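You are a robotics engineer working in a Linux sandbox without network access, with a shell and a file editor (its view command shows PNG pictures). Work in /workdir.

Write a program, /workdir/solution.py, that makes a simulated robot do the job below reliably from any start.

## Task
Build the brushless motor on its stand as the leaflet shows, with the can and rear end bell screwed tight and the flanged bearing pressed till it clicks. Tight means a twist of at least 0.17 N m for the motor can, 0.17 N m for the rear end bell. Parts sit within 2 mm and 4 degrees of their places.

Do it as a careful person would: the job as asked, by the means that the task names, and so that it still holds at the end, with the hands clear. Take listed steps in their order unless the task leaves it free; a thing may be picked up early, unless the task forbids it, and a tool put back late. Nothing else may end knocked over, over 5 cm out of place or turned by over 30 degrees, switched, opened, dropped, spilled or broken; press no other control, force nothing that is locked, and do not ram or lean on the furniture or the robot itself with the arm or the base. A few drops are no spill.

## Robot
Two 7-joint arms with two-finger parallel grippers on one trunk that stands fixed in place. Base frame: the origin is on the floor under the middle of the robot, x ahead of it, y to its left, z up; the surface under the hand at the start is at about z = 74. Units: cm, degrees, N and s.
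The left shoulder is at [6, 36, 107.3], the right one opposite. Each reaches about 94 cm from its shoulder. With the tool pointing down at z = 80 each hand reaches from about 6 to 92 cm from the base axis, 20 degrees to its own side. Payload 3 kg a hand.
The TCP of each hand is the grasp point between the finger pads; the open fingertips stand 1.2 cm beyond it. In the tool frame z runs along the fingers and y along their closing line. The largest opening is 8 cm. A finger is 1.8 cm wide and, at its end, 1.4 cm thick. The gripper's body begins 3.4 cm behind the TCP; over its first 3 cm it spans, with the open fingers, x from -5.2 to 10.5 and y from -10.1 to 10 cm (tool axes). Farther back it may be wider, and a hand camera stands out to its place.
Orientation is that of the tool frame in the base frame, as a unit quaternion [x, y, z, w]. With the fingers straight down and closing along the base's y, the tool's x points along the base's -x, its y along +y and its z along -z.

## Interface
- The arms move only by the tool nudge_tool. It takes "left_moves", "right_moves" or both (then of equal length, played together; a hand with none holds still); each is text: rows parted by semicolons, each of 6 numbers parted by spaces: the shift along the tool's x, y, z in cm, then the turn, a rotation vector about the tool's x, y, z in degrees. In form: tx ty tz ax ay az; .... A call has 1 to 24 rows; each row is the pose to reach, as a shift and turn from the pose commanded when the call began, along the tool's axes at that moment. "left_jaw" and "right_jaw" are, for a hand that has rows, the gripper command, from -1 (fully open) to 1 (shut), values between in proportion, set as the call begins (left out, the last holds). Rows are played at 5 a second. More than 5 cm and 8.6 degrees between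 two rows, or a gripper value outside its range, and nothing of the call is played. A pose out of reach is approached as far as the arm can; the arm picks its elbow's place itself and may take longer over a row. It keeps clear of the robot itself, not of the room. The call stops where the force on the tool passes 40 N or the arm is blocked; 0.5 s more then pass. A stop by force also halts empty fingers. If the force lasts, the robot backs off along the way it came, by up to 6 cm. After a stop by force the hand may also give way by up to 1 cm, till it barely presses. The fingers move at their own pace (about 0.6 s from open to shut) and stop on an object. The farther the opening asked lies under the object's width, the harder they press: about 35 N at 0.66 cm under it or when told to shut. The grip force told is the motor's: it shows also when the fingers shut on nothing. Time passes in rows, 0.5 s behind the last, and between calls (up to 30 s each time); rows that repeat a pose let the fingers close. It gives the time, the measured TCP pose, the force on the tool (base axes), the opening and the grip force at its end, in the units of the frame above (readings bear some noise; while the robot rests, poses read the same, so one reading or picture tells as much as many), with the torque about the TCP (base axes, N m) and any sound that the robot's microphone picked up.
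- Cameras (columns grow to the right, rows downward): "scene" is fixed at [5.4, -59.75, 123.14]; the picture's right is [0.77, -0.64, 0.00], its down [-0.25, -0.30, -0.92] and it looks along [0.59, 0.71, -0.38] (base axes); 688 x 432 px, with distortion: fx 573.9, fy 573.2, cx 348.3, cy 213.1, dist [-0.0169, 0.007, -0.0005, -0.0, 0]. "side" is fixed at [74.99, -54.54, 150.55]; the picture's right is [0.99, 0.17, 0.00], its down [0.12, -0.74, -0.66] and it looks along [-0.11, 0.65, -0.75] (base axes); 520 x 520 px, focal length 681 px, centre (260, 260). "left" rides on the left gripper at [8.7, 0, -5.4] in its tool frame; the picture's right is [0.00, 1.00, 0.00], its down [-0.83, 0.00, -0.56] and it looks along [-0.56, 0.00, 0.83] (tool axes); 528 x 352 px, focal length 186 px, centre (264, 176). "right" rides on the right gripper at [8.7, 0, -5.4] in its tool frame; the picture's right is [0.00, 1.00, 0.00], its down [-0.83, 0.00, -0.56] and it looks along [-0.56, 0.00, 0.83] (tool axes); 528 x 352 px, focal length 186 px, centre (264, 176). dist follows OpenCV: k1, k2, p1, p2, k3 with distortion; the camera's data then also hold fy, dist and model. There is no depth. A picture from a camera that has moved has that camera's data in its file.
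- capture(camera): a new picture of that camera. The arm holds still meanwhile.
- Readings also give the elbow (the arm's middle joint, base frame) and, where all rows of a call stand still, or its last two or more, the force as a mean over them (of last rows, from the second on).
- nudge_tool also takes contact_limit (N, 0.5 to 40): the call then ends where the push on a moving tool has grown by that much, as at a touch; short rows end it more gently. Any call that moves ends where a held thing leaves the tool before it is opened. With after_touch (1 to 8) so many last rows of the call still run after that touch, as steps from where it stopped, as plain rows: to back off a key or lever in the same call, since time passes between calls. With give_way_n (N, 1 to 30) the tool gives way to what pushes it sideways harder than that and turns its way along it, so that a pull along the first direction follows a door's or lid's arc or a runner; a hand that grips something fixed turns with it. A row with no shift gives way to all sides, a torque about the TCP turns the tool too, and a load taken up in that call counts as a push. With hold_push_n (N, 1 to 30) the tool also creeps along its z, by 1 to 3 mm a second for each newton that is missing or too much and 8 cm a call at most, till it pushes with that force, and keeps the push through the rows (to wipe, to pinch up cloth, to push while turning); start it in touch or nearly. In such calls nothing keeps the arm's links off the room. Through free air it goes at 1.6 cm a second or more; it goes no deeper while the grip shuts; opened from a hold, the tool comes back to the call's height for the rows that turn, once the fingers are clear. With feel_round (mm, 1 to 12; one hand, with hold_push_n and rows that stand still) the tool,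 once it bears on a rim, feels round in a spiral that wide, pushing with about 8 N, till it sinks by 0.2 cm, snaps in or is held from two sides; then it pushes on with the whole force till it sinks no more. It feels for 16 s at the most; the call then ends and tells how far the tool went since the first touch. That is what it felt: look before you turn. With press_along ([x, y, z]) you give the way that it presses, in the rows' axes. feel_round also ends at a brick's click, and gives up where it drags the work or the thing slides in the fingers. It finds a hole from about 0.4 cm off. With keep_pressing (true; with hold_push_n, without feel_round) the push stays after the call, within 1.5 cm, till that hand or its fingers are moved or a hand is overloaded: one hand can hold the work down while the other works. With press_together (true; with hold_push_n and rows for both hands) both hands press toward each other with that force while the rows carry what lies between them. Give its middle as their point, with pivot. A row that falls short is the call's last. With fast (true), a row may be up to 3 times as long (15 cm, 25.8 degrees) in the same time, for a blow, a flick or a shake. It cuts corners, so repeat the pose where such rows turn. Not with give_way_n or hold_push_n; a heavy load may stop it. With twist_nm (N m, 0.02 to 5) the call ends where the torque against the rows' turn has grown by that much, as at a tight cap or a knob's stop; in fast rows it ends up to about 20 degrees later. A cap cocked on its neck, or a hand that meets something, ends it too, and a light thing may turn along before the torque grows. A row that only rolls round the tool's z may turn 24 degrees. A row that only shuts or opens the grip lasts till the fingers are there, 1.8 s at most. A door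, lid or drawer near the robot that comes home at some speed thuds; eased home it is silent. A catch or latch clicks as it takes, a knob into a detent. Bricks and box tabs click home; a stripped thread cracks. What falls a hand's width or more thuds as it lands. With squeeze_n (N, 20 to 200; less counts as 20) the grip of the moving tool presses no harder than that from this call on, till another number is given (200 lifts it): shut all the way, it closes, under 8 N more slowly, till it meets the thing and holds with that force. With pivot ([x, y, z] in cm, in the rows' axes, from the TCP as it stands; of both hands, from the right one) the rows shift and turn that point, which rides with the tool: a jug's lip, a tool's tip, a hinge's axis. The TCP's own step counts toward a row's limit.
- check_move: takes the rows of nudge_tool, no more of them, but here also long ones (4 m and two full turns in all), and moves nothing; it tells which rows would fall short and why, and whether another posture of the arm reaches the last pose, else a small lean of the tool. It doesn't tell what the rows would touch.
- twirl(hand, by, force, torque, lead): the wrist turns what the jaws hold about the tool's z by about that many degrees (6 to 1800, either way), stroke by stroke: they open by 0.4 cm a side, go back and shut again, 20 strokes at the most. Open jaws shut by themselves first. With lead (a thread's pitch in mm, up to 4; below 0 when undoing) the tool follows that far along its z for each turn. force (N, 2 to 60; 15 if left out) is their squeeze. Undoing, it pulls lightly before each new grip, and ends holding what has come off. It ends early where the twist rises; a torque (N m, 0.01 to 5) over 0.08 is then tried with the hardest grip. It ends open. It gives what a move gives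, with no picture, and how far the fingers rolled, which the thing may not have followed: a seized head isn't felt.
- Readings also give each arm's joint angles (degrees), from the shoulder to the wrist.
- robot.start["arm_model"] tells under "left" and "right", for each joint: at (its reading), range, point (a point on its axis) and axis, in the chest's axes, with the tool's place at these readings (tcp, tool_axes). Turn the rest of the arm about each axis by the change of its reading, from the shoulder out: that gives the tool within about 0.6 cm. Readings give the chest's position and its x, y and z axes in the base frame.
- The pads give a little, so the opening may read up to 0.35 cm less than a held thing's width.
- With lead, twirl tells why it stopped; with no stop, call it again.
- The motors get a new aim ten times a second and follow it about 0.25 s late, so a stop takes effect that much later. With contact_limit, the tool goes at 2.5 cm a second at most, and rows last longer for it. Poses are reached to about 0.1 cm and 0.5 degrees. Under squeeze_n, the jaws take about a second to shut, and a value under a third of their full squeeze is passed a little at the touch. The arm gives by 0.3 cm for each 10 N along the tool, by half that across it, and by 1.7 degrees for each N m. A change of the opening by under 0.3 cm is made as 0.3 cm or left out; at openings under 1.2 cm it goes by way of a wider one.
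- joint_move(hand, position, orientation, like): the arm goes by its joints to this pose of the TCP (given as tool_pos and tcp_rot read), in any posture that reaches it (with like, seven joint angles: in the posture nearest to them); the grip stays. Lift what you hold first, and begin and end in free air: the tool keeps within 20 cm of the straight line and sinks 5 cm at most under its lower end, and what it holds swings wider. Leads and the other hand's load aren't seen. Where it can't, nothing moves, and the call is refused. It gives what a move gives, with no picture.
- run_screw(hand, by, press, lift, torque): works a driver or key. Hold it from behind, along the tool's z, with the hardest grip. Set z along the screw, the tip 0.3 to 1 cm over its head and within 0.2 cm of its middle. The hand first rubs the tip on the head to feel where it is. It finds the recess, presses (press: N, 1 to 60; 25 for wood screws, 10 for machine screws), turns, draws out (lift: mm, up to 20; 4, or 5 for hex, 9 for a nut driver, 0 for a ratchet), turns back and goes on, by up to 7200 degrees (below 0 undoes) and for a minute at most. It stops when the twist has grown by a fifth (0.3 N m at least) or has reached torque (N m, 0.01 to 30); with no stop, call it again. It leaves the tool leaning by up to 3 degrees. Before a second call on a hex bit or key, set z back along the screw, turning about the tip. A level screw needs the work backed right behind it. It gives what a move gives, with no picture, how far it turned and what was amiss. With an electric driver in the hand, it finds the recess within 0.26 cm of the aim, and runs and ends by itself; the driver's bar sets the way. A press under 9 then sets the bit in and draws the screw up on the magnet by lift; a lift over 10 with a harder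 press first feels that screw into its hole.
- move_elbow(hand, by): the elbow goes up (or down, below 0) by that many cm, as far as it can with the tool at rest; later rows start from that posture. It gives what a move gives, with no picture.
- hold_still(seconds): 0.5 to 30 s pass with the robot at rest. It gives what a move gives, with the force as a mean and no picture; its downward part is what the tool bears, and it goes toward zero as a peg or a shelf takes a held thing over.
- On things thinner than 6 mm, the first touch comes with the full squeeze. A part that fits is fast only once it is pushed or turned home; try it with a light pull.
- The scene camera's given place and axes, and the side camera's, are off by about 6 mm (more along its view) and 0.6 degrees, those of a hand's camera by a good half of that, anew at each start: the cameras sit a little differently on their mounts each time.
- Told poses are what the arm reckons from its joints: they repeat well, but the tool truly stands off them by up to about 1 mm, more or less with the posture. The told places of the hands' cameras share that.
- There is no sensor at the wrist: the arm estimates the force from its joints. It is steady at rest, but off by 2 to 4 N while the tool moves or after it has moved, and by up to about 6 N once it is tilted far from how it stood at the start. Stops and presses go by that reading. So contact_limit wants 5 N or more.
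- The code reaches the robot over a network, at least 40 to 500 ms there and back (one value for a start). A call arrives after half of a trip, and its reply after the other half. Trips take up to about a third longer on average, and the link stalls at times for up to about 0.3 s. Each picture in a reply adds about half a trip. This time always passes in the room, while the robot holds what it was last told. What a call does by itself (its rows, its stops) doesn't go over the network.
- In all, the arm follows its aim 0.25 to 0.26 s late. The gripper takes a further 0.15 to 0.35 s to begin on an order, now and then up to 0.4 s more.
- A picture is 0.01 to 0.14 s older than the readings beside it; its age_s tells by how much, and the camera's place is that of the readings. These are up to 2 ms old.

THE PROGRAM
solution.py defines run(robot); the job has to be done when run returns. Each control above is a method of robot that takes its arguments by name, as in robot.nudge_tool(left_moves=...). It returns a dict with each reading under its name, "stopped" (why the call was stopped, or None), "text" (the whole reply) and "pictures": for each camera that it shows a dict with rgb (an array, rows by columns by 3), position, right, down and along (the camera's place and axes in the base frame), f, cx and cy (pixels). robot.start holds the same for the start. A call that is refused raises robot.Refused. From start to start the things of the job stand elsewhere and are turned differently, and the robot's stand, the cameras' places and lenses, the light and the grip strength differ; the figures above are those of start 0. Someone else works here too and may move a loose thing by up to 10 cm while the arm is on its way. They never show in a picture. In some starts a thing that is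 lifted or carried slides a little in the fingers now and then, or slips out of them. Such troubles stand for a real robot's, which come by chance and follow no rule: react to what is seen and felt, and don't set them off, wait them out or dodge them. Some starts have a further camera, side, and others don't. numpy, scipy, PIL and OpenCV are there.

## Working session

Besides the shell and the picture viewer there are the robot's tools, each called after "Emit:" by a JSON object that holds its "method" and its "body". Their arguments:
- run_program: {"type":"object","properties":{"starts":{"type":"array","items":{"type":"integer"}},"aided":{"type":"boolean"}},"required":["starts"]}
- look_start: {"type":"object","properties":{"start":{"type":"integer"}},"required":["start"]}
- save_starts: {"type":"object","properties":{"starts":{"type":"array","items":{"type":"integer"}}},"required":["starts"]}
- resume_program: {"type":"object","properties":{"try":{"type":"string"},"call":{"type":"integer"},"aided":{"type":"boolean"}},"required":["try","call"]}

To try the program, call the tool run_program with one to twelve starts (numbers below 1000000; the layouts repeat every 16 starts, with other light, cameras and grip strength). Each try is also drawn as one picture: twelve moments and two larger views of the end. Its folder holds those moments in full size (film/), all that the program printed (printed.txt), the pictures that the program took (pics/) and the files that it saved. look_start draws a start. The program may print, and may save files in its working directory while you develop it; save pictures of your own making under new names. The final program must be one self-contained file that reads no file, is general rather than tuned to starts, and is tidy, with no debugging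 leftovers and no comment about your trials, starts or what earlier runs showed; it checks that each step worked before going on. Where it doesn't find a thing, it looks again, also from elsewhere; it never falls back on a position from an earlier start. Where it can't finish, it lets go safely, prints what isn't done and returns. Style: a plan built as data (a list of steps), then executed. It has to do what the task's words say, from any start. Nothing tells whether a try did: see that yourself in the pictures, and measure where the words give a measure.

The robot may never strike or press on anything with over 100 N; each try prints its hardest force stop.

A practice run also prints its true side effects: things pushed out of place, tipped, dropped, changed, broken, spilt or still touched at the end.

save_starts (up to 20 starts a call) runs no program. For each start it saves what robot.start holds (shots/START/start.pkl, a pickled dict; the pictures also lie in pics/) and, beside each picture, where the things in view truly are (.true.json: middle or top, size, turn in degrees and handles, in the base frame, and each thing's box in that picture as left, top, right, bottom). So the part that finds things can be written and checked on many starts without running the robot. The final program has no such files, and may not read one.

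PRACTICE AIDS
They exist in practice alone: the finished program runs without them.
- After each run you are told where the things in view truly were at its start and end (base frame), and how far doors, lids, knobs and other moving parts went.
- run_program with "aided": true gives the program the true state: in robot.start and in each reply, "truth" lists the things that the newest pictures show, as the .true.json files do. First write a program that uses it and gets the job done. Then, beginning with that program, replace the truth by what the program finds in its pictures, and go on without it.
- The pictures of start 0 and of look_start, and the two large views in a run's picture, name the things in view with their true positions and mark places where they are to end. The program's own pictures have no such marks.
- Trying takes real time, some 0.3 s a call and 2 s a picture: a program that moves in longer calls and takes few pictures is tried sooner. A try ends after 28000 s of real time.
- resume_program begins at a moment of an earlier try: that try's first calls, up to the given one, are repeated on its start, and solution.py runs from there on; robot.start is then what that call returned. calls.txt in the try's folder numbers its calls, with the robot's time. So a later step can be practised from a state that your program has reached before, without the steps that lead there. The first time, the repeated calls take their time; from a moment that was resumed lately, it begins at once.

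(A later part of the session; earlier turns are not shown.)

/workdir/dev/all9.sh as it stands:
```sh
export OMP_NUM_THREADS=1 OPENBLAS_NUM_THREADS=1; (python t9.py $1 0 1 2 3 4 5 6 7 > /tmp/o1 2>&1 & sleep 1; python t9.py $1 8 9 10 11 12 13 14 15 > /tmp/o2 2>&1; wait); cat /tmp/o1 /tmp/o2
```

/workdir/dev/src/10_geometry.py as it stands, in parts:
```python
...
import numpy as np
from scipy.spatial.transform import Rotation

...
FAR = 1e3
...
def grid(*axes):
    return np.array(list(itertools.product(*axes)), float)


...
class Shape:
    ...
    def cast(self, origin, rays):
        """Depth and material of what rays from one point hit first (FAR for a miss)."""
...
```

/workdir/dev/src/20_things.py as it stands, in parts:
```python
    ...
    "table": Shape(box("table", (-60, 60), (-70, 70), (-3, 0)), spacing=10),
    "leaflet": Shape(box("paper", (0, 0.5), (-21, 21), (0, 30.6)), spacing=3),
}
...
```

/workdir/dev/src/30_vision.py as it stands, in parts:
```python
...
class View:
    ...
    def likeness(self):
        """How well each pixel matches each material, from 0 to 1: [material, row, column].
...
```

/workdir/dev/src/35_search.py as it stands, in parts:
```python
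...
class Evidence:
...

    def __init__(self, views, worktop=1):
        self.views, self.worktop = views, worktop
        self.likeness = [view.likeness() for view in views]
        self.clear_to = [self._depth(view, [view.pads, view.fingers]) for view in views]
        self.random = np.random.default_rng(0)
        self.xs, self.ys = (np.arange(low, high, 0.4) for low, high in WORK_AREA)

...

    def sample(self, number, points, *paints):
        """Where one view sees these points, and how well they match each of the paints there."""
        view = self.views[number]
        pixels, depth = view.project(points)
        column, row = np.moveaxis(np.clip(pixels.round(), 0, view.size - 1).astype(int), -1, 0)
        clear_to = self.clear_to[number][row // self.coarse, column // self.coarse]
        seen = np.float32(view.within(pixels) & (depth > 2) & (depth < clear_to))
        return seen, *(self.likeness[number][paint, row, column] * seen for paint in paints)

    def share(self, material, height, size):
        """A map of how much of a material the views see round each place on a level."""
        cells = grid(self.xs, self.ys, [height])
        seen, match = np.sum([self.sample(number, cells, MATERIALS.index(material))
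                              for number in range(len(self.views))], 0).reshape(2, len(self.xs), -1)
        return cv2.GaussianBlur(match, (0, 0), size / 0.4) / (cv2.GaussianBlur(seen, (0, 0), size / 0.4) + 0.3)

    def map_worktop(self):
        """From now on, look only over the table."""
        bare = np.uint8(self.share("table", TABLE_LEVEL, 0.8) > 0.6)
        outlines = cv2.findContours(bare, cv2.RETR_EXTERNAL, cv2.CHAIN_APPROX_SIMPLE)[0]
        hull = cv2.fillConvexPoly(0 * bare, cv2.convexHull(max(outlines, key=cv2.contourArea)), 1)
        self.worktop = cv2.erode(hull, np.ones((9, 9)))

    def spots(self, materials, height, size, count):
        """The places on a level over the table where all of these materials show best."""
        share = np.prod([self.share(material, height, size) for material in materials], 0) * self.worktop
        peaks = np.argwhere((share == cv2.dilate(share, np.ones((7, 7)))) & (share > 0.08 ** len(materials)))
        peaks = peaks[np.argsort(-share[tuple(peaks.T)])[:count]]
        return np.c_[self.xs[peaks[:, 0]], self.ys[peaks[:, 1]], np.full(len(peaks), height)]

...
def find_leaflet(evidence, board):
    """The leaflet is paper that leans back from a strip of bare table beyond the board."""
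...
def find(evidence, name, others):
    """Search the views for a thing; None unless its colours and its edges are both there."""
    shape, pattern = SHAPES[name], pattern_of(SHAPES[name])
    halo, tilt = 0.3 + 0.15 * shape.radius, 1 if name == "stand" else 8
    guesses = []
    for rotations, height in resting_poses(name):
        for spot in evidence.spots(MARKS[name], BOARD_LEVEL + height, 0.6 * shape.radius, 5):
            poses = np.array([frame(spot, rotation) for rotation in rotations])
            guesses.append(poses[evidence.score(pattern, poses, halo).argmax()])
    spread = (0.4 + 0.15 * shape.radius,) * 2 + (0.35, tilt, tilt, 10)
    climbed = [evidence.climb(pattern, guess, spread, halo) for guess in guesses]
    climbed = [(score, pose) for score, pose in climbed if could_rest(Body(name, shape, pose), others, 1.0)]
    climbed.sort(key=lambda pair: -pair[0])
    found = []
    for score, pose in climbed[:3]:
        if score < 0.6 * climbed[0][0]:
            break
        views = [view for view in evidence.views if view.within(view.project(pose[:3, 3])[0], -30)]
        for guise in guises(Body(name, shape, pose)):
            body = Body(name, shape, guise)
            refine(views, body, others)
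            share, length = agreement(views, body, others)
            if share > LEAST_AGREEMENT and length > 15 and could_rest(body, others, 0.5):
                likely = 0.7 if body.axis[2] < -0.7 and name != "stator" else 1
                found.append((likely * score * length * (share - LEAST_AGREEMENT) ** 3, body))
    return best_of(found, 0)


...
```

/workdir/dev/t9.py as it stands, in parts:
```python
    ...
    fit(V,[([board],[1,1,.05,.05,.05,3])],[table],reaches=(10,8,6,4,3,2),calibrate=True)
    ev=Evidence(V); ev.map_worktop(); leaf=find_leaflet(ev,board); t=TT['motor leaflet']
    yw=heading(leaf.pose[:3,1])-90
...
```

View /workdir/v/a.png

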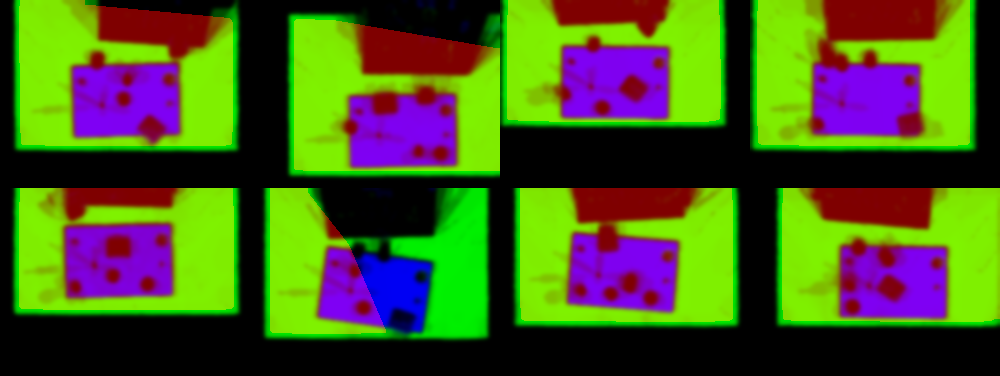

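```bash
cd /workdir/dev; python - <<'E'
p='/workdir/dev/src/35_search.py'
s=open(p).read()
old=s[s.index('    def __init__(self, views, worktop=1):'):s.index('    def sample(')]
new='''    def __init__(self, views):
        self.views = views
        self.likeness = [view.likeness() for view in views]
        columns, rows = (np.arange(0, size, self.coarse) + self.coarse / 2 for size in views[0].size)
        self.pixels, self.rows = grid(rows, columns)[:, ::-1], len(rows)
        self.clear_to = [self._map(view.cast(self.pixels, [view.pads, view.fingers])[0]) for view in views]
        self.random = np.random.default_rng(0)
        self.xs, self.ys = (np.arange(low, high, 0.4) for low, high in WORK_AREA)

    def _map(self, values):
        return cv2.erode(np.float32(values).reshape(self.rows, -1), np.ones((2, 2)))

    def explain(self, *bodies):
        """Take the pixels of known bodies out of the count."""
        for view, clear_to in zip(self.views, self.clear_to):
            clear_to *= self._map(view.cast(self.pixels, bodies)[0] == FAR)

    def confine(self, sides):
        """Take the pixels that look past the sides of the table out of the count."""
        for view, clear_to in zip(self.views, self.clear_to):
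            ground = view.ground(self.pixels, TABLE_LEVEL)[:, :2]
            clear_to *= self._map((ground @ sides[:, :2].T + sides[:, 2]).max(1) < -0.7)

    def table_sides(self):
        bare = cv2.erode(np.uint8(self.share("table", TABLE_LEVEL, 0.8) > 0.6), np.ones((5, 5)))
        return ConvexHull(grid(self.xs, self.ys)[bare.ravel() > 0]).equations - (0, 0, 0.8)

'''
s=s.replace(old,new)
old=s[s.index('    def map_worktop('):s.index('    def spots(')]
s=s.replace(old,'')
s=s.replace(", 0) * self.worktop",", 0)").replace("The places on a level over the table where","The places on a level where")
open(p,'w').write(s)
p='/workdir/dev/src/10_geometry.py'
s=open(p).read()
s=s.replace("from scipy.spatial.transform","from scipy.spatial import ConvexHull\nfrom scipy.spatial.transform")
open(p,'w').write(s)
for p in ('t9.py','t10.py'):
    s=open(p).read()
    s=s.replace("ev.map_worktop(); leaf=find_leaflet(ev,board);","leaf=find_leaflet(ev,board); ev.confine(ev.table_sides());").replace("ev.map_worktop();","ev.confine(ev.table_sides());")
    open(p,'w').write(s)
E
sh all9.sh over,A,B,D
```

```text
0 board [ 0.02 -0.08] leaflet [0.01 0.05] 0.0 t 2.2
    flanged bearing [ 0.02 -0.12 -0.05] tilt 0/0 yaw 0.0 agree 0.49 1027 
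     0.11 0.08 0.15 0.08 0.10 0.05 0.07 0.08 0.12 t 13.8 2.5
1 board [-0.08  0.02] leaflet [-0.07  0.34] -0.1 t 2.2
   MISSING flanged bearing
     0.11 0.04 0.05 0.06 0.09 0.05 0.06 0.08 t 15.7 2.1
2 board [-0.01 -0.03] leaflet [-0.11  0.07] 0.4 t 2.3
     0.16 0.14 0.07 0.09 0.05 0.07 0.05 0.08 0.13 t 13.9 2.5
3 board [0.03 0.03] leaflet [-0.05  0.36] -0.5 t 2.2
     0.15 0.05 0.09 0.14 0.04 0.07 0.04 0.10 0.06 t 13.3 2.4
4 board [0.02 0.07] leaflet [ 0.15 -0.08] -1.0 t 2.1
     0.13 0.11 0.11 0.07 0.02 0.06 0.06 0.07 0.04 t 13.6 2.4
5 board [-0.01 -0.1 ] leaflet [-0.21 -0.36] -0.0 t 2.1
     0.08 0.05 0.04 0.06 0.09 0.06 0.13 0.13 0.06 t 14.0 2.3
6 board [-0.06 -0.02] leaflet [-0.09  0.03] -0.7 t 1.9
     0.09 0.08 0.08 0.09 0.06 0.05 0.06 0.07 0.11 t 12.3 2.2
7 board [0.02 0.12] leaflet [-0.09  0.31] -0.1 t 1.9
     0.14 0.09 0.11 0.15 0.11 0.11 0.11 0.14 0.13 t 12.1 2.2
8 board [-0.04  0.03] leaflet [-0.13  0.16] -0.8 t 2.3
     0.10 0.04 0.07 0.07 0.05 0.03 0.07 0.03 0.09 t 13.1 2.5
9 board [0.04 0.02] leaflet [-0.04  0.26] 0.3 t 2.2
     0.07 0.09 0.04 0.03 0.06 0.06 0.08 0.06 0.03 t 14.1 2.5
10 board [-0.01  0.08] leaflet [0.01 0.11] -0.1 t 2.2
     0.12 0.05 0.01 0.09 0.03 0.05 0.07 0.06 0.03 t 14.4 2.5
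11 board [0.12 0.05] leaflet [0.49 0.41] 1.2 t 2.4
     0.10 0.09 0.13 0.05 0.12 0.13 0.12 0.06 0.11 t 13.4 2.5
12 board [ 0.03 -0.02] leaflet [ 0.06 -0.03] -0.5 t 2.2
    flanged bearing [ 0.08 -0.01 -0.01] tilt 0/0 yaw 0.0 agree 0.43 1039 
     0.09 0.05 0.03 0.07 0.12 0.06 0.08 0.05 0.08 t 12.8 2.4
13 board [-0.12  0.09] leaflet [-0.13  0.33] 0.0 t 2.2
    flanged bearing [ 0.01  0.07 -0.16] tilt 0/0 yaw 0.0 agree 0.46 897 
     0.11 0.09 0.04 0.07 0.12 0.08 0.10 0.09 0.16 t 13.4 2.4
14 board [-0.03 -0.03] leaflet [-0.15  0.06] -0.3 t 2.1
     0.11 0.03 0.10 0.07 0.05 0.07 0.08 0.08 0.08 t 11.8 2.2
15 board [ 0.01 -0.08] leaflet [0.02 0.02] -0.5 t 2.0
     0.11 0.15 0.05 0.07 0.05 0.06 0.09 0.08 0.08 t 12.6 2.3
```

```bash
cd /workdir/dev; python t10.py "1:flanged bearing" "5:flanged bearing" "12:flanged bearing"
```

```text
== 1:flanged bearing
true [ 46.  -23.4  75.7] 0 [0.5] (np.float64(0.5120381754459623), np.float64(1066.2204823975517))
[ 69.8  -31.8   75.35] 0.05 -> 0.14 [ 70.09 -31.36  75.2 ] [-0.07  0.1   0.99] True
[ 73.8  -35.    75.35] -0.08 -> 0.08 [ 75.67 -34.03  75.95] [-0.52 -0.06  0.85] True
[ 75.4  -37.    75.35] -0.18 -> -0.01 [ 75.42 -35.31  75.72] [-0.48  0.13  0.86] True
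[69.4   5.   75.35] -0.15 -> 0.05 [69.7   4.43 75.85] [ 0.03 -0.01  1.  ] True
[ 79.   -41.    75.35] -0.22 -> 0.00 [ 80.76 -41.48  76.13] [0.03 0.02 1.  ] True
== 5:flanged bearing
true [69.1 -9.7 75.7] 0 [0.1] (np.float64(0.5937782396051813), np.float64(993.3066601068322))
[96.2  27.8  75.35] -0.00 -> 0.09 [96.03 27.23 74.96] [-0.01 -0.13  0.99] True
[ 90.6  -25.8   75.35] -0.66 -> -0.47 [ 90.58 -25.07  75.22] [-0.46  0.52  0.72] True
[ 88.2  -24.2   75.35] -0.65 -> -0.49 [ 88.74 -23.42  75.27] [-0.45  0.47  0.76] True
[69.4  -9.8  75.35] -0.14 -> 0.13 [69.12 -9.73 75.75] [ 0.07 -0.1   0.99] True
       [69.09 -9.71 75.76] [-0.  0.  1.] [  0.61 997.15] [0.13] True
       [69.09 -9.71 75.76] [ 0. -0. -1.] [  0.56 967.71] [0.02] True
[92.2  28.2  75.35] -0.10 -> 0.09 [95.2  27.25 75.65] [-0.06 -0.13  0.99] True
== 12:flanged bearing
true [ 62.6 -11.2  75.7] 0 [1.02] (np.float64(0.3942487656813045), np.float64(1037.7281036194486))
[ 62.6  -11.4   75.35] 0.54 -> 1.16 [ 62.74 -11.23  75.83] [-0.01  0.02  1.  ] True
       [ 62.68 -11.24  75.64] [-0. -0.  1.] [   0.42 1036.94] [1.07] True
       [ 62.68 -11.24  75.65] [ 0.  0. -1.] [   0.39 1014.17] [0.67] True
[89.4  23.8  75.35] -0.08 -> 0.14 [90.7  23.33 75.74] [-0.09 -0.12  0.99] True
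[ 87.8  -29.    75.35] -0.70 -> -0.46 [ 88.56 -29.22  75.48] [-0.18  0.25  0.95] True
[ 87.4  -17.4   75.35] -0.06 -> 0.02 [ 87.59 -16.82  75.71] [0.05 0.05 1.  ] True
[91.   45.8  75.35] -0.24 -> 0.00 [90.96 47.14 75.87] [0.   0.04 1.  ] True
```

```bash
cd /workdir/dev; python - <<'E'
p='/workdir/dev/src/20_things.py'
s=open(p).read()
s=s.replace('box("paper", (0, 0.5), (-21, 21), (0, 30.6))','box("paper", (-0.1, 20), (-22, 22), (-0.3, 31))')
open(p,'w').write(s)
p='/workdir/dev/src/35_search.py'
s=open(p).read()
s=s.replace("0.6 * shape.radius, 5)","0.6 * shape.radius, 7)")
open(p,'w').write(s)
E
sh all9.sh over,A,B | grep -v "^[0-9]"; sh all9.sh over,A,B,D | grep -v "^[0-9]"
```

```text
   MISSING can
    flanged bearing [ 0.02 -0.12 -0.03] tilt 0/0 yaw 0.0 agree 0.45 840 
     0.07 0.13 0.07 0.10 0.06 0.07 0.06 0.12 t 12.7 2.0
     0.13 0.05 0.05 0.05 0.09 0.06 0.08 0.10 0.05 t 12.2 2.2
   MISSING can
    flanged bearing [ 0.02 -0.02 -0.12] tilt 0/0 yaw 0.0 agree 0.48 812 
     0.15 0.07 0.09 0.06 0.08 0.06 0.07 0.12 t 12.4 2.0
     0.15 0.06 0.08 0.13 0.04 0.08 0.03 0.11 0.05 t 12.5 2.1
     0.11 0.08 0.11 0.05 0.04 0.05 0.03 0.06 0.05 t 12.6 2.0
     0.05 0.05 0.04 0.06 0.08 0.05 0.11 0.11 0.06 t 12.6 2.0
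   MISSING stator
    flanged bearing [-0.1  -0.04 -0.1 ] tilt 0/0 yaw 0.0 agree 0.50 819 
     0.09 0.07 0.06 0.06 0.06 0.07 0.08 0.10 t 12.3 1.9
    flanged bearing [ 0.04  0.11 -0.13] tilt 0/0 yaw 0.0 agree 0.47 801 
     0.17 0.11 0.13 0.17 0.15 0.13 0.15 0.16 0.13 t 12.7 2.1
    front bell [ 0.04  0.   -0.01] tilt 13/13 yaw 4.6 agree 0.94 731 BAD
    flanged bearing [-0.02 -0.1  -0.04] tilt 0/0 yaw 0.0 agree 0.47 786 
     0.12 0.04 0.08 0.07 0.04 0.04 0.08 0.04 0.10 t 12.2 2.2
     0.07 0.06 0.05 0.04 0.06 0.06 0.07 0.07 0.01 t 12.8 2.2
     0.10 0.03 0.02 0.08 0.04 0.05 0.08 0.05 0.04 t 12.5 2.1
     0.12 0.08 0.14 0.06 0.13 0.13 0.13 0.07 0.11 t 12.0 2.1
    flanged bearing [ 0.05 -0.02 -0.01] tilt 0/0 yaw 0.0 agree 0.41 846 
     0.09 0.05 0.04 0.05 0.13 0.05 0.08 0.06 0.05 t 12.9 2.1
    flanged bearing [-0.07  0.05 -0.12] tilt 164/0 yaw 0.0 agree 0.46 646 BAD
     0.11 0.09 0.05 0.06 0.10 0.09 0.10 0.07 0.12 t 12.7 2.1
    flanged bearing [-0.04 -0.08 -0.07] tilt 0/0 yaw 0.0 agree 0.49 822 
     0.10 0.03 0.11 0.06 0.05 0.06 0.07 0.06 0.08 t 12.3 2.2
     0.08 0.14 0.04 0.06 0.04 0.06 0.09 0.08 0.07 t 13.1 2.1
    flanged bearing [ 0.02 -0.12 -0.05] tilt 0/0 yaw 0.0 agree 0.49 1023 
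     0.11 0.08 0.16 0.08 0.10 0.06 0.07 0.08 0.12 t 15.0 2.5
     0.11 0.04 0.05 0.06 0.09 0.05 0.06 0.08 0.05 t 15.2 2.3
   MISSING can
     0.14 0.07 0.09 0.05 0.07 0.05 0.08 0.12 t 13.1 2.1
     0.15 0.05 0.09 0.14 0.04 0.07 0.04 0.10 0.07 t 13.3 2.3
     0.14 0.11 0.11 0.07 0.02 0.06 0.06 0.07 0.04 t 13.8 2.3
     0.07 0.05 0.04 0.06 0.09 0.06 0.13 0.13 0.06 t 13.7 2.3
     0.09 0.08 0.08 0.09 0.06 0.05 0.06 0.08 0.10 t 13.9 2.3
     0.14 0.09 0.11 0.15 0.11 0.11 0.11 0.14 0.13 t 13.4 2.3
     0.10 0.04 0.07 0.07 0.05 0.03 0.07 0.03 0.09 t 14.2 2.6
     0.07 0.09 0.04 0.03 0.06 0.06 0.08 0.06 0.03 t 15.2 2.2
     0.12 0.05 0.01 0.09 0.03 0.05 0.07 0.06 0.03 t 13.9 2.3
     0.10 0.09 0.13 0.05 0.12 0.13 0.13 0.06 0.11 t 13.1 2.2
    flanged bearing [ 0.07 -0.02 -0.01] tilt 0/0 yaw 0.0 agree 0.42 1033 
     0.09 0.05 0.03 0.07 0.12 0.06 0.08 0.05 0.07 t 12.7 2.2
    flanged bearing [ 0.01  0.07 -0.16] tilt 0/0 yaw 0.0 agree 0.46 898 
     0.12 0.09 0.04 0.07 0.12 0.08 0.10 0.09 0.16 t 12.9 2.3
     0.11 0.03 0.10 0.07 0.05 0.07 0.08 0.08 0.08 t 12.5 2.3
     0.11 0.15 0.05 0.07 0.05 0.06 0.09 0.08 0.08 t 14.4 2.3
```

```bash
cd /workdir/dev; grep -l twist_nm e*.py; wc -l e*.py; cat e6.py; cat e7.py; cat e13.py
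```

```text
e8.py
   13 e1.py
   18 e10.py
   29 e11.py
   44 e12.py
   14 e13.py
   24 e2.py
   27 e3.py
   31 e4.py
   30 e5.py
   17 e6.py
   13 e7.py
   33 e8.py
   12 e9.py
   10 env.py
  315 total
def run(robot):
    L=Arm(robot,'left'); R=Arm(robot,'right')
    N=('motor can','front end bell','motor stand')
    S=np.array([58.1,0.6,84.15])
    R.go(S,Rz(50)@DOWN,turn=20,jaw=jaw(6)); R.go(S,Rz(130)@DOWN,turn=20)
    done=False
    for k in range(5):
        settle(R,S)
        grip(R,1,squeeze_n=30)
        for j in range(10):
            rep=roll(R,18,step=6); T=truth(R.rep)
            print(k,round(yaw_of(R.cR),1),round(yaw_of(R.R),1),'m',R.m,'f',R.f,tw(R,N))
            if abs(T['motor stand']['yaw']-95)>3 or abs(R.m[2])>0.4: done=True; break
        if done: break
        grip(R,jaw(6)); roll(R,-180)
    snap(robot,'right','e8')
    rep=robot.hold_still(seconds=1); R.take(rep); print(R.m,R.f,tw(R,N))
def run(robot):
    L=Arm(robot,'left'); R=Arm(robot,'right')
    N=('motor can','front end bell','motor stand')
    S=np.array([58.1,0.6,84.15])
    for j in range(12):
        rep=roll(R,1.5,step=6); T=truth(R.rep)
        print(round(yaw_of(R.cR),1),round(yaw_of(R.R),1),'m',R.m,'f',R.f,tw(R,N),T['blue parts board']['yaw'] if 'blue parts board' in T else None)
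    rep=robot.hold_still(seconds=1); R.take(rep); print(R.m,R.f,tw(R,N))
    grip(R,jaw(6)); rep=robot.hold_still(seconds=1); R.take(rep); print('open',R.m,R.f,tw(R,N))
    grip(R,1,squeeze_n=60); R.go(R.cp+[0,0,1.0],step=0.25);  rep=robot.hold_still(seconds=1); R.take(rep); print('lift',R.m,R.f,tw(R,N))
    R.go(R.cp-[0,0,1.2],step=0.25,contact_limit=6); grip(R,jaw(7)); R.go(R.cp+[0,0,8]); print(tw(R,N))
    sy=truth(R.rep)['motor stand']['yaw']
    R.go([48,-8,92],DOWN); snap(robot,'right','x0')
def run(robot):
    A=Arm(robot,'right'); S=np.array([58.1,0.6,0]); n=NAME
    def rel(n):
        t=truth(A.rep).get(n)
        return '' if t is None else '%s tilt %s yaw %s'%((np.array(t['centre'])-S).round(2),t['tilt'],t['yaw'])
    R0=A.cR.copy()
    for o,dy,push,wide in TESTS:
        d=np.array([*o,0])
        settle(A,S+d+[0,0,ZA],Rz(dy)@R0)
        rep=A.go(S+d+[0,0,ZF-0.3],step=0.25,contact_limit=6); t=rep['time']
        print(n,o,dy,'touch: above final by %.2f'%(A.p[2]-ZF),'tcp',(A.p-S)[:2].round(2),rel(n))
        rep=A.call([(A.cp,A.cR)]*3,hold_push_n=push,feel_round=wide); A.sync()
        print('   felt: above final by %.2f'%(A.p[2]-ZF),'tcp',(A.p-S)[:2].round(2),'f',A.f,rel(n),'dt %.1f'%(rep['time']-t),rep['stopped'],[rel(k) for k in OTHERS])
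        A.go([A.cp[0],A.cp[1],ZA],step=1)
```

```bash
cd /workdir/dev; cat e8.py e9.py; ls ../runs/011_start1 | head -20; tail -42 ../runs/011_start1/log.txt | cut -c1-330; grep -h "felt\|sank" ../runs/020_start1/log.txt | head -8 | cut -c1-500
```

```text
def run(robot):
    L=Arm(robot,'left'); R=Arm(robot,'right')
    S=np.array([58.05,0.58,0])
    N=('sensor board',)
    B=np.array([55.5,-23.3])
    R.go([B[0],B[1],88],DOWN,jaw=jaw(5.5))
    settle(R,[B[0],B[1],75.7-0.1+1.2]); snap(robot,'right','f0'); show(R,'at',N)
    grip(R,1,squeeze_n=20); snap(robot,'right','f1'); show(R,'gripped',N)
    R.go([B[0],B[1],90]); R.go([S[0],S[1],90]); settle(R,[S[0],S[1],88.3]); snap(robot,'right','f2'); show(R,'above',N)
    R.go(R.cp-[0,0,2.5],step=0.25,contact_limit=5); snap(robot,'right','f3'); show(R,'down',N)
    grip(R,jaw(5.5)); R.go(R.cp+[0,0,5]); snap(robot,'right','f4'); show(R,'up',N)
    N=('sensor board','rear end bell','motor stand','motor can')
    B=np.array([38.7,-21.2])
    R.go([B[0],B[1],90],Rz(100)@DOWN,jaw=jaw(6.5))
    settle(R,[B[0],B[1],76.4]); grip(R,1,squeeze_n=30); snap(robot,'right','g1'); show(R,'gripped',N)
    R.go([B[0],B[1],91]); R.go([S[0],S[1],91],Rz(130)@DOWN); settle(R,[S[0],S[1],88.6]); snap(robot,'right','g2'); show(R,'above',N)
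    R.go(R.cp-[0,0,3],step=0.25,contact_limit=6); snap(robot,'right','g3'); show(R,'down',N)
    z=R.cp[2]; N=('rear end bell','motor can','motor stand')
    for k in range(8):
        rep=roll(R,200,dz=-0.1*200/360,step=12,twist_nm=0.3); z=R.cp[2]
        print(k,round(yaw_of(R.cR),1),round(yaw_of(R.R),1),R.p,'m',R.m,'f',R.f,tw(R,N))
        if rep['stopped']: break
        grip(R,jaw(6)); roll(R,-200); settle(R,[S[0],S[1],z]); grip(R,1,squeeze_n=30)
    for j in range(4):
        rep=roll(R,3,step=6); print(round(yaw_of(R.cR),1),round(yaw_of(R.R),1),'m',R.m,'f',R.f,tw(R,N))
    grip(R,jaw(6.5)); R.go(R.cp+[0,0,5]); R.go(R.cp,DOWN);  snap(robot,'right','g4'); show(R,'up',N)
    N=('flanged bearing','rear end bell','rotor')
    B=np.array([46.0,-23.4])
    R.go([B[0],B[1],90],DOWN,jaw=jaw(3.5))
    settle(R,[B[0],B[1],75.4+0.35+1.2]); grip(R,1,squeeze_n=20); snap(robot,'right','h1'); show(R,'gripped',N)
    R.go([B[0],B[1],91]); R.go([S[0],S[1],91]); settle(R,[S[0],S[1],88.7]); snap(robot,'right','h2'); show(R,'above',N)
    R.go(R.cp-[0,0,1.6],step=0.2,contact_limit=5); snap(robot,'right','h3'); show(R,'down',N)
    grip(R,jaw(3.5)); R.go(R.cp+[0,0,3]); snap(robot,'right','h4'); show(R,'up',N)
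def run(robot):
    L=Arm(robot,'left'); R=Arm(robot,'right')
    S=np.array([58.05,0.58,0])
    N=('flanged bearing','rotor','motor stand')
    grip(R,1,squeeze_n=20); settle(R,[S[0],S[1],88.4]); show(R,'above',N)
    for k in range(14):
        rep=R.go(R.cp-[0,0,0.1]); print(R.cp[2].round(2),R.p[2],R.f,tw(R,N))
        if 'click' in rep['text'] or R.f[2]>30: break
    for k in range(2):
        rep=R.go(R.cp-[0,0,0.1]); print(R.cp[2].round(2),R.p[2],R.f,tw(R,N))
    R.go(R.cp+[0,0,4],jaw=-1);  snap(robot,'right','i0'); show(R,'up',N)
    R.go([48,-12,95],DOWN); snap(robot,'right','i1'); snap(robot,'scene','i2')
calls.txt
f0.pkl
f0.png
f1.pkl
f1.png
f2.pkl
f2.png
f3.pkl
f3.png
f4.pkl
f4.png
film
film.png
g1.pkl
g1.png
g2.pkl
g2.png
g3.pkl
g3.png
g4.pkl
       sensor board [58.1, 0.6, 85.5] -89.0 0 [85.2, 85.7]
       rear end bell [58.1, 0.5, 87.9] -97.0 0 [86.9, 88.8]
       motor stand [58.0, 0.5, 76.7] 94.0 0 [74.8, 78.6]
       motor can [58.0, 0.6, 82.1] 138.0 0 [78.9, 85.2]
   > stopped in row 10 (right hand): TOUCH; 
down t 422.1 p [58.07  0.63 86.55] cmd [58.07  0.63 86.55] f [ 1.1 -0.4 -0.8] m [ 0.06  0.04 -0.04] w 4.94 gf 26.0
       sensor board [58.1, 0.5, 85.5] -89.0 0 [85.2, 85.7]
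       rear end bell [58.1, 0.5, 85.8] -97.0 0 [84.9, 86.7]
       motor stand [58.0, 0.5, 76.7] 94.0 0 [74.8, 78.6]
       motor can [58.1, 0.5, 82.1] 139.0 0 [78.9, 85.2]
0 -70.3 -70.0 [58.08  0.57 86.49] m [-0.08  0.09 -0.18] f [-2.8 -3.5 -0.7] rear end  63.0 84.9/0 motor can 138.0 78.9/0 motor sta 93.0 74.8/0
1 -70.3 -70.3 [58.08  0.6  86.33] m [-0.05  0.15 -0.1 ] f [ 0.4 -0.2 -1.4] rear end  -137.0 84.8/0 motor can 138.0 78.9/0 motor sta 93.0 74.8/0
2 -70.3 -70.3 [58.06  0.6  86.3 ] m [ 0.08 -0.08 -0.04] f [ 0.5 -1.7 -1.3] rear end  23.0 84.7/0 motor can 138.0 78.9/0 motor sta 93.0 74.8/0
3 -70.3 -70.4 [58.09  0.56 86.26] m [-0.11  0.12 -0.1 ] f [ 0.5  0.8 -1.7] rear end  -177.0 84.7/0 motor can 138.0 78.9/0 motor sta 93.0 74.8/0
4 -70.3 -70.3 [58.07  0.59 86.17] m [ 0.15  0.09 -0.06] f [ 1.3 -1.4 -0.2] rear end  -15.0 84.6/0 motor can 138.0 78.9/0 motor sta 93.0 74.8/0
   > stopped in row 8 (right hand): the torque grew by the amount asked; the commanded pose is now the measured one
5 49.9 49.9 [58.04  0.53 86.17] m [-0.01  0.17 -0.06] f [ 1.3 -1.4 -0.8] rear end  -94.0 84.6/0 motor can 141.0 78.9/0 motor sta 93.0 74.8/0
46.9 46.9 m [ 0.05  0.28 -0.11] f [ 1.7  0.2 -3.4] rear end  -97.0 84.6/0 motor can 138.0 78.9/0 motor sta 93.0 74.8/0
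43.9 45.2 m [-0.04  0.17  0.41] f [ 2.2 -0.3 -0.9] rear end  -98.0 84.6/0 motor can 137.0 78.9/0 motor sta 93.0 74.8/0
40.9 41.9 m [0.06 0.13 0.53] f [ 2.1 -0.4 -1.5] rear end  -99.0 84.6/0 motor can 137.0 78.9/0 motor sta 93.0 74.8/0
37.9 39.2 m [0.1  0.11 0.46] f [ 0.8 -1.2 -0.5] rear end  -99.0 84.6/0 motor can 137.0 78.9/0 motor sta 93.0 74.8/0
up t 492.2 p [57.98  0.56 91.23] cmd [58.04  0.53 91.17] f [ 2.8 -1.7 -3. ] m [ 0.15  0.33 -0.02] w 6.55 gf 0.0
       rear end bell [58.0, 0.6, 85.5] -98.0 0 [84.6, 86.4]
       motor can [58.0, 0.6, 82.1] 137.0 0 [78.9, 85.2]
       motor stand [58.1, 0.5, 76.7] 93.0 0 [74.8, 78.6]
gripped t 500.0 p [ 45.93 -23.44  77.06] cmd [ 45.97 -23.45  77.01] f [ 1.8 -0.5 -2.1] m [ 0.03  0.24 -0.05] w 1.79 gf 16.8
       flanged bearing [46.0, -23.5, 75.8] -89.0 1 [75.4, 76.1]
       rear end bell [58.0, 0.6, 85.5] -98.0 0 [84.6, 86.4]
       rotor [58.1, 0.6, 81.6] -95.0 0 [76.6, 86.6]
above t 506.1 p [57.99  0.58 88.7 ] cmd [58.02  0.55 88.75] f [ 1.  -0.5 -4.5] m [ 0.06  0.02 -0.17] w 1.79 gf 16.5
       flanged bearing [58.0, 0.5, 87.4] -89.0 1 [87.1, 87.8]
       rear end bell [58.0, 0.6, 85.5] -98.0 0 [84.6, 86.4]
       rotor [58.1, 0.6, 81.6] -95.0 0 [76.6, 86.6]
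   > stopped in row 6 (right hand): TOUCH; 
down t 507.9 p [57.99  0.63 88.  ] cmd [57.99  0.63 88.  ] f [ 1.6 -1.9  0.2] m [ 0.13  0.25 -0.12] w 1.79 gf 16.8
       flanged bearing [58.0, 0.6, 86.8] -89.0 0 [86.4, 87.1]
       rear end bell [58.0, 0.6, 85.5] -98.0 0 [84.6, 86.4]
       rotor [58.1, 0.6, 81.6] -95.0 0 [76.6, 86.6]
up t 509.8 p [57.97  0.56 91.02] cmd [57.99  0.63 91.  ] f [ 0.6  0.  -2.1] m [-0.07  0.08 -0.06] w 3.51 gf 0.1
       flanged bearing [58.1, 0.6, 86.6] -88.0 0 [86.2, 86.9]
       rear end bell [58.0, 0.6, 85.5] -98.0 0 [84.6, 86.4]
       rotor [58.1, 0.6, 81.6] -95.0 0 [76.6, 86.6]
   > the right tool went since the first touch: [-0.31, 0.1, -3.32] | stopped in row 3 (right hand): it sank and bears again, or is held from two sides; the commanded pose is now the measured one
   felt: above final by -0.05 tcp [-0.09  0.2 ] f [ 1.  -1.4 -0.6] [ 0.   0.1 81.6] tilt 0 yaw -89.0 dt 7.0 stopped in row 3 (right hand): it sank and bears again, or is held from two sides; the commanded pose is now the measured one ['[ 0.   0.1 79.5] tilt 0 yaw -97.0']
   > the right tool went since the first touch: [-0.11, 0.24, -3.32] | stopped in row 3 (right hand): it sank and bears again, or is held from two sides; the commanded pose is now the measured one
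   felt: above final by -0.06 tcp [-0.05  0.02] f [ 1.  -0.3 -1.6] [ 0.  -0.1 81.6] tilt 0 yaw -89.0 dt 7.4 stopped in row 3 (right hand): it sank and bears again, or is held from two sides; the commanded pose is now the measured one ['[-0.1 -0.1 79.5] tilt 0 yaw -96.0']
   > the right tool went since the first touch: [-0.31, 0.07, -0.02] | stopped in row 3 (right hand): it sank and bears again, or is held from two sides; the commanded pose is now the measured one
   felt: above final by -0.07 tcp [-0.47  0.27] f [ 2.7 -1.5  0.3] [-0.3  0.2 81.6] tilt 5 yaw -86.0 dt 8.8 stopped in row 3 (right hand): it sank and bears again, or is held from two sides; the commanded pose is now the measured one ['[-0.1  0.1 79.5] tilt 0 yaw -95.0']
   > the right tool went since the first touch: [-0.2, 0.09, -3.29] | stopped in row 3 (right hand): it sank and bears again, or is held from two sides; the commanded pose is now the measured one
   felt: above final by -0.08 tcp [-0.32 -0.04] f [ 0.9  0.  -1.8] [-0.2 -0.1 81.6] tilt 3 yaw -86.0 dt 16.4 stopped in row 3 (right hand): it sank and bears again, or is held from two sides; the commanded pose is now the measured one ['[-0.1 -0.1 79.5] tilt 0 yaw -95.0']
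```

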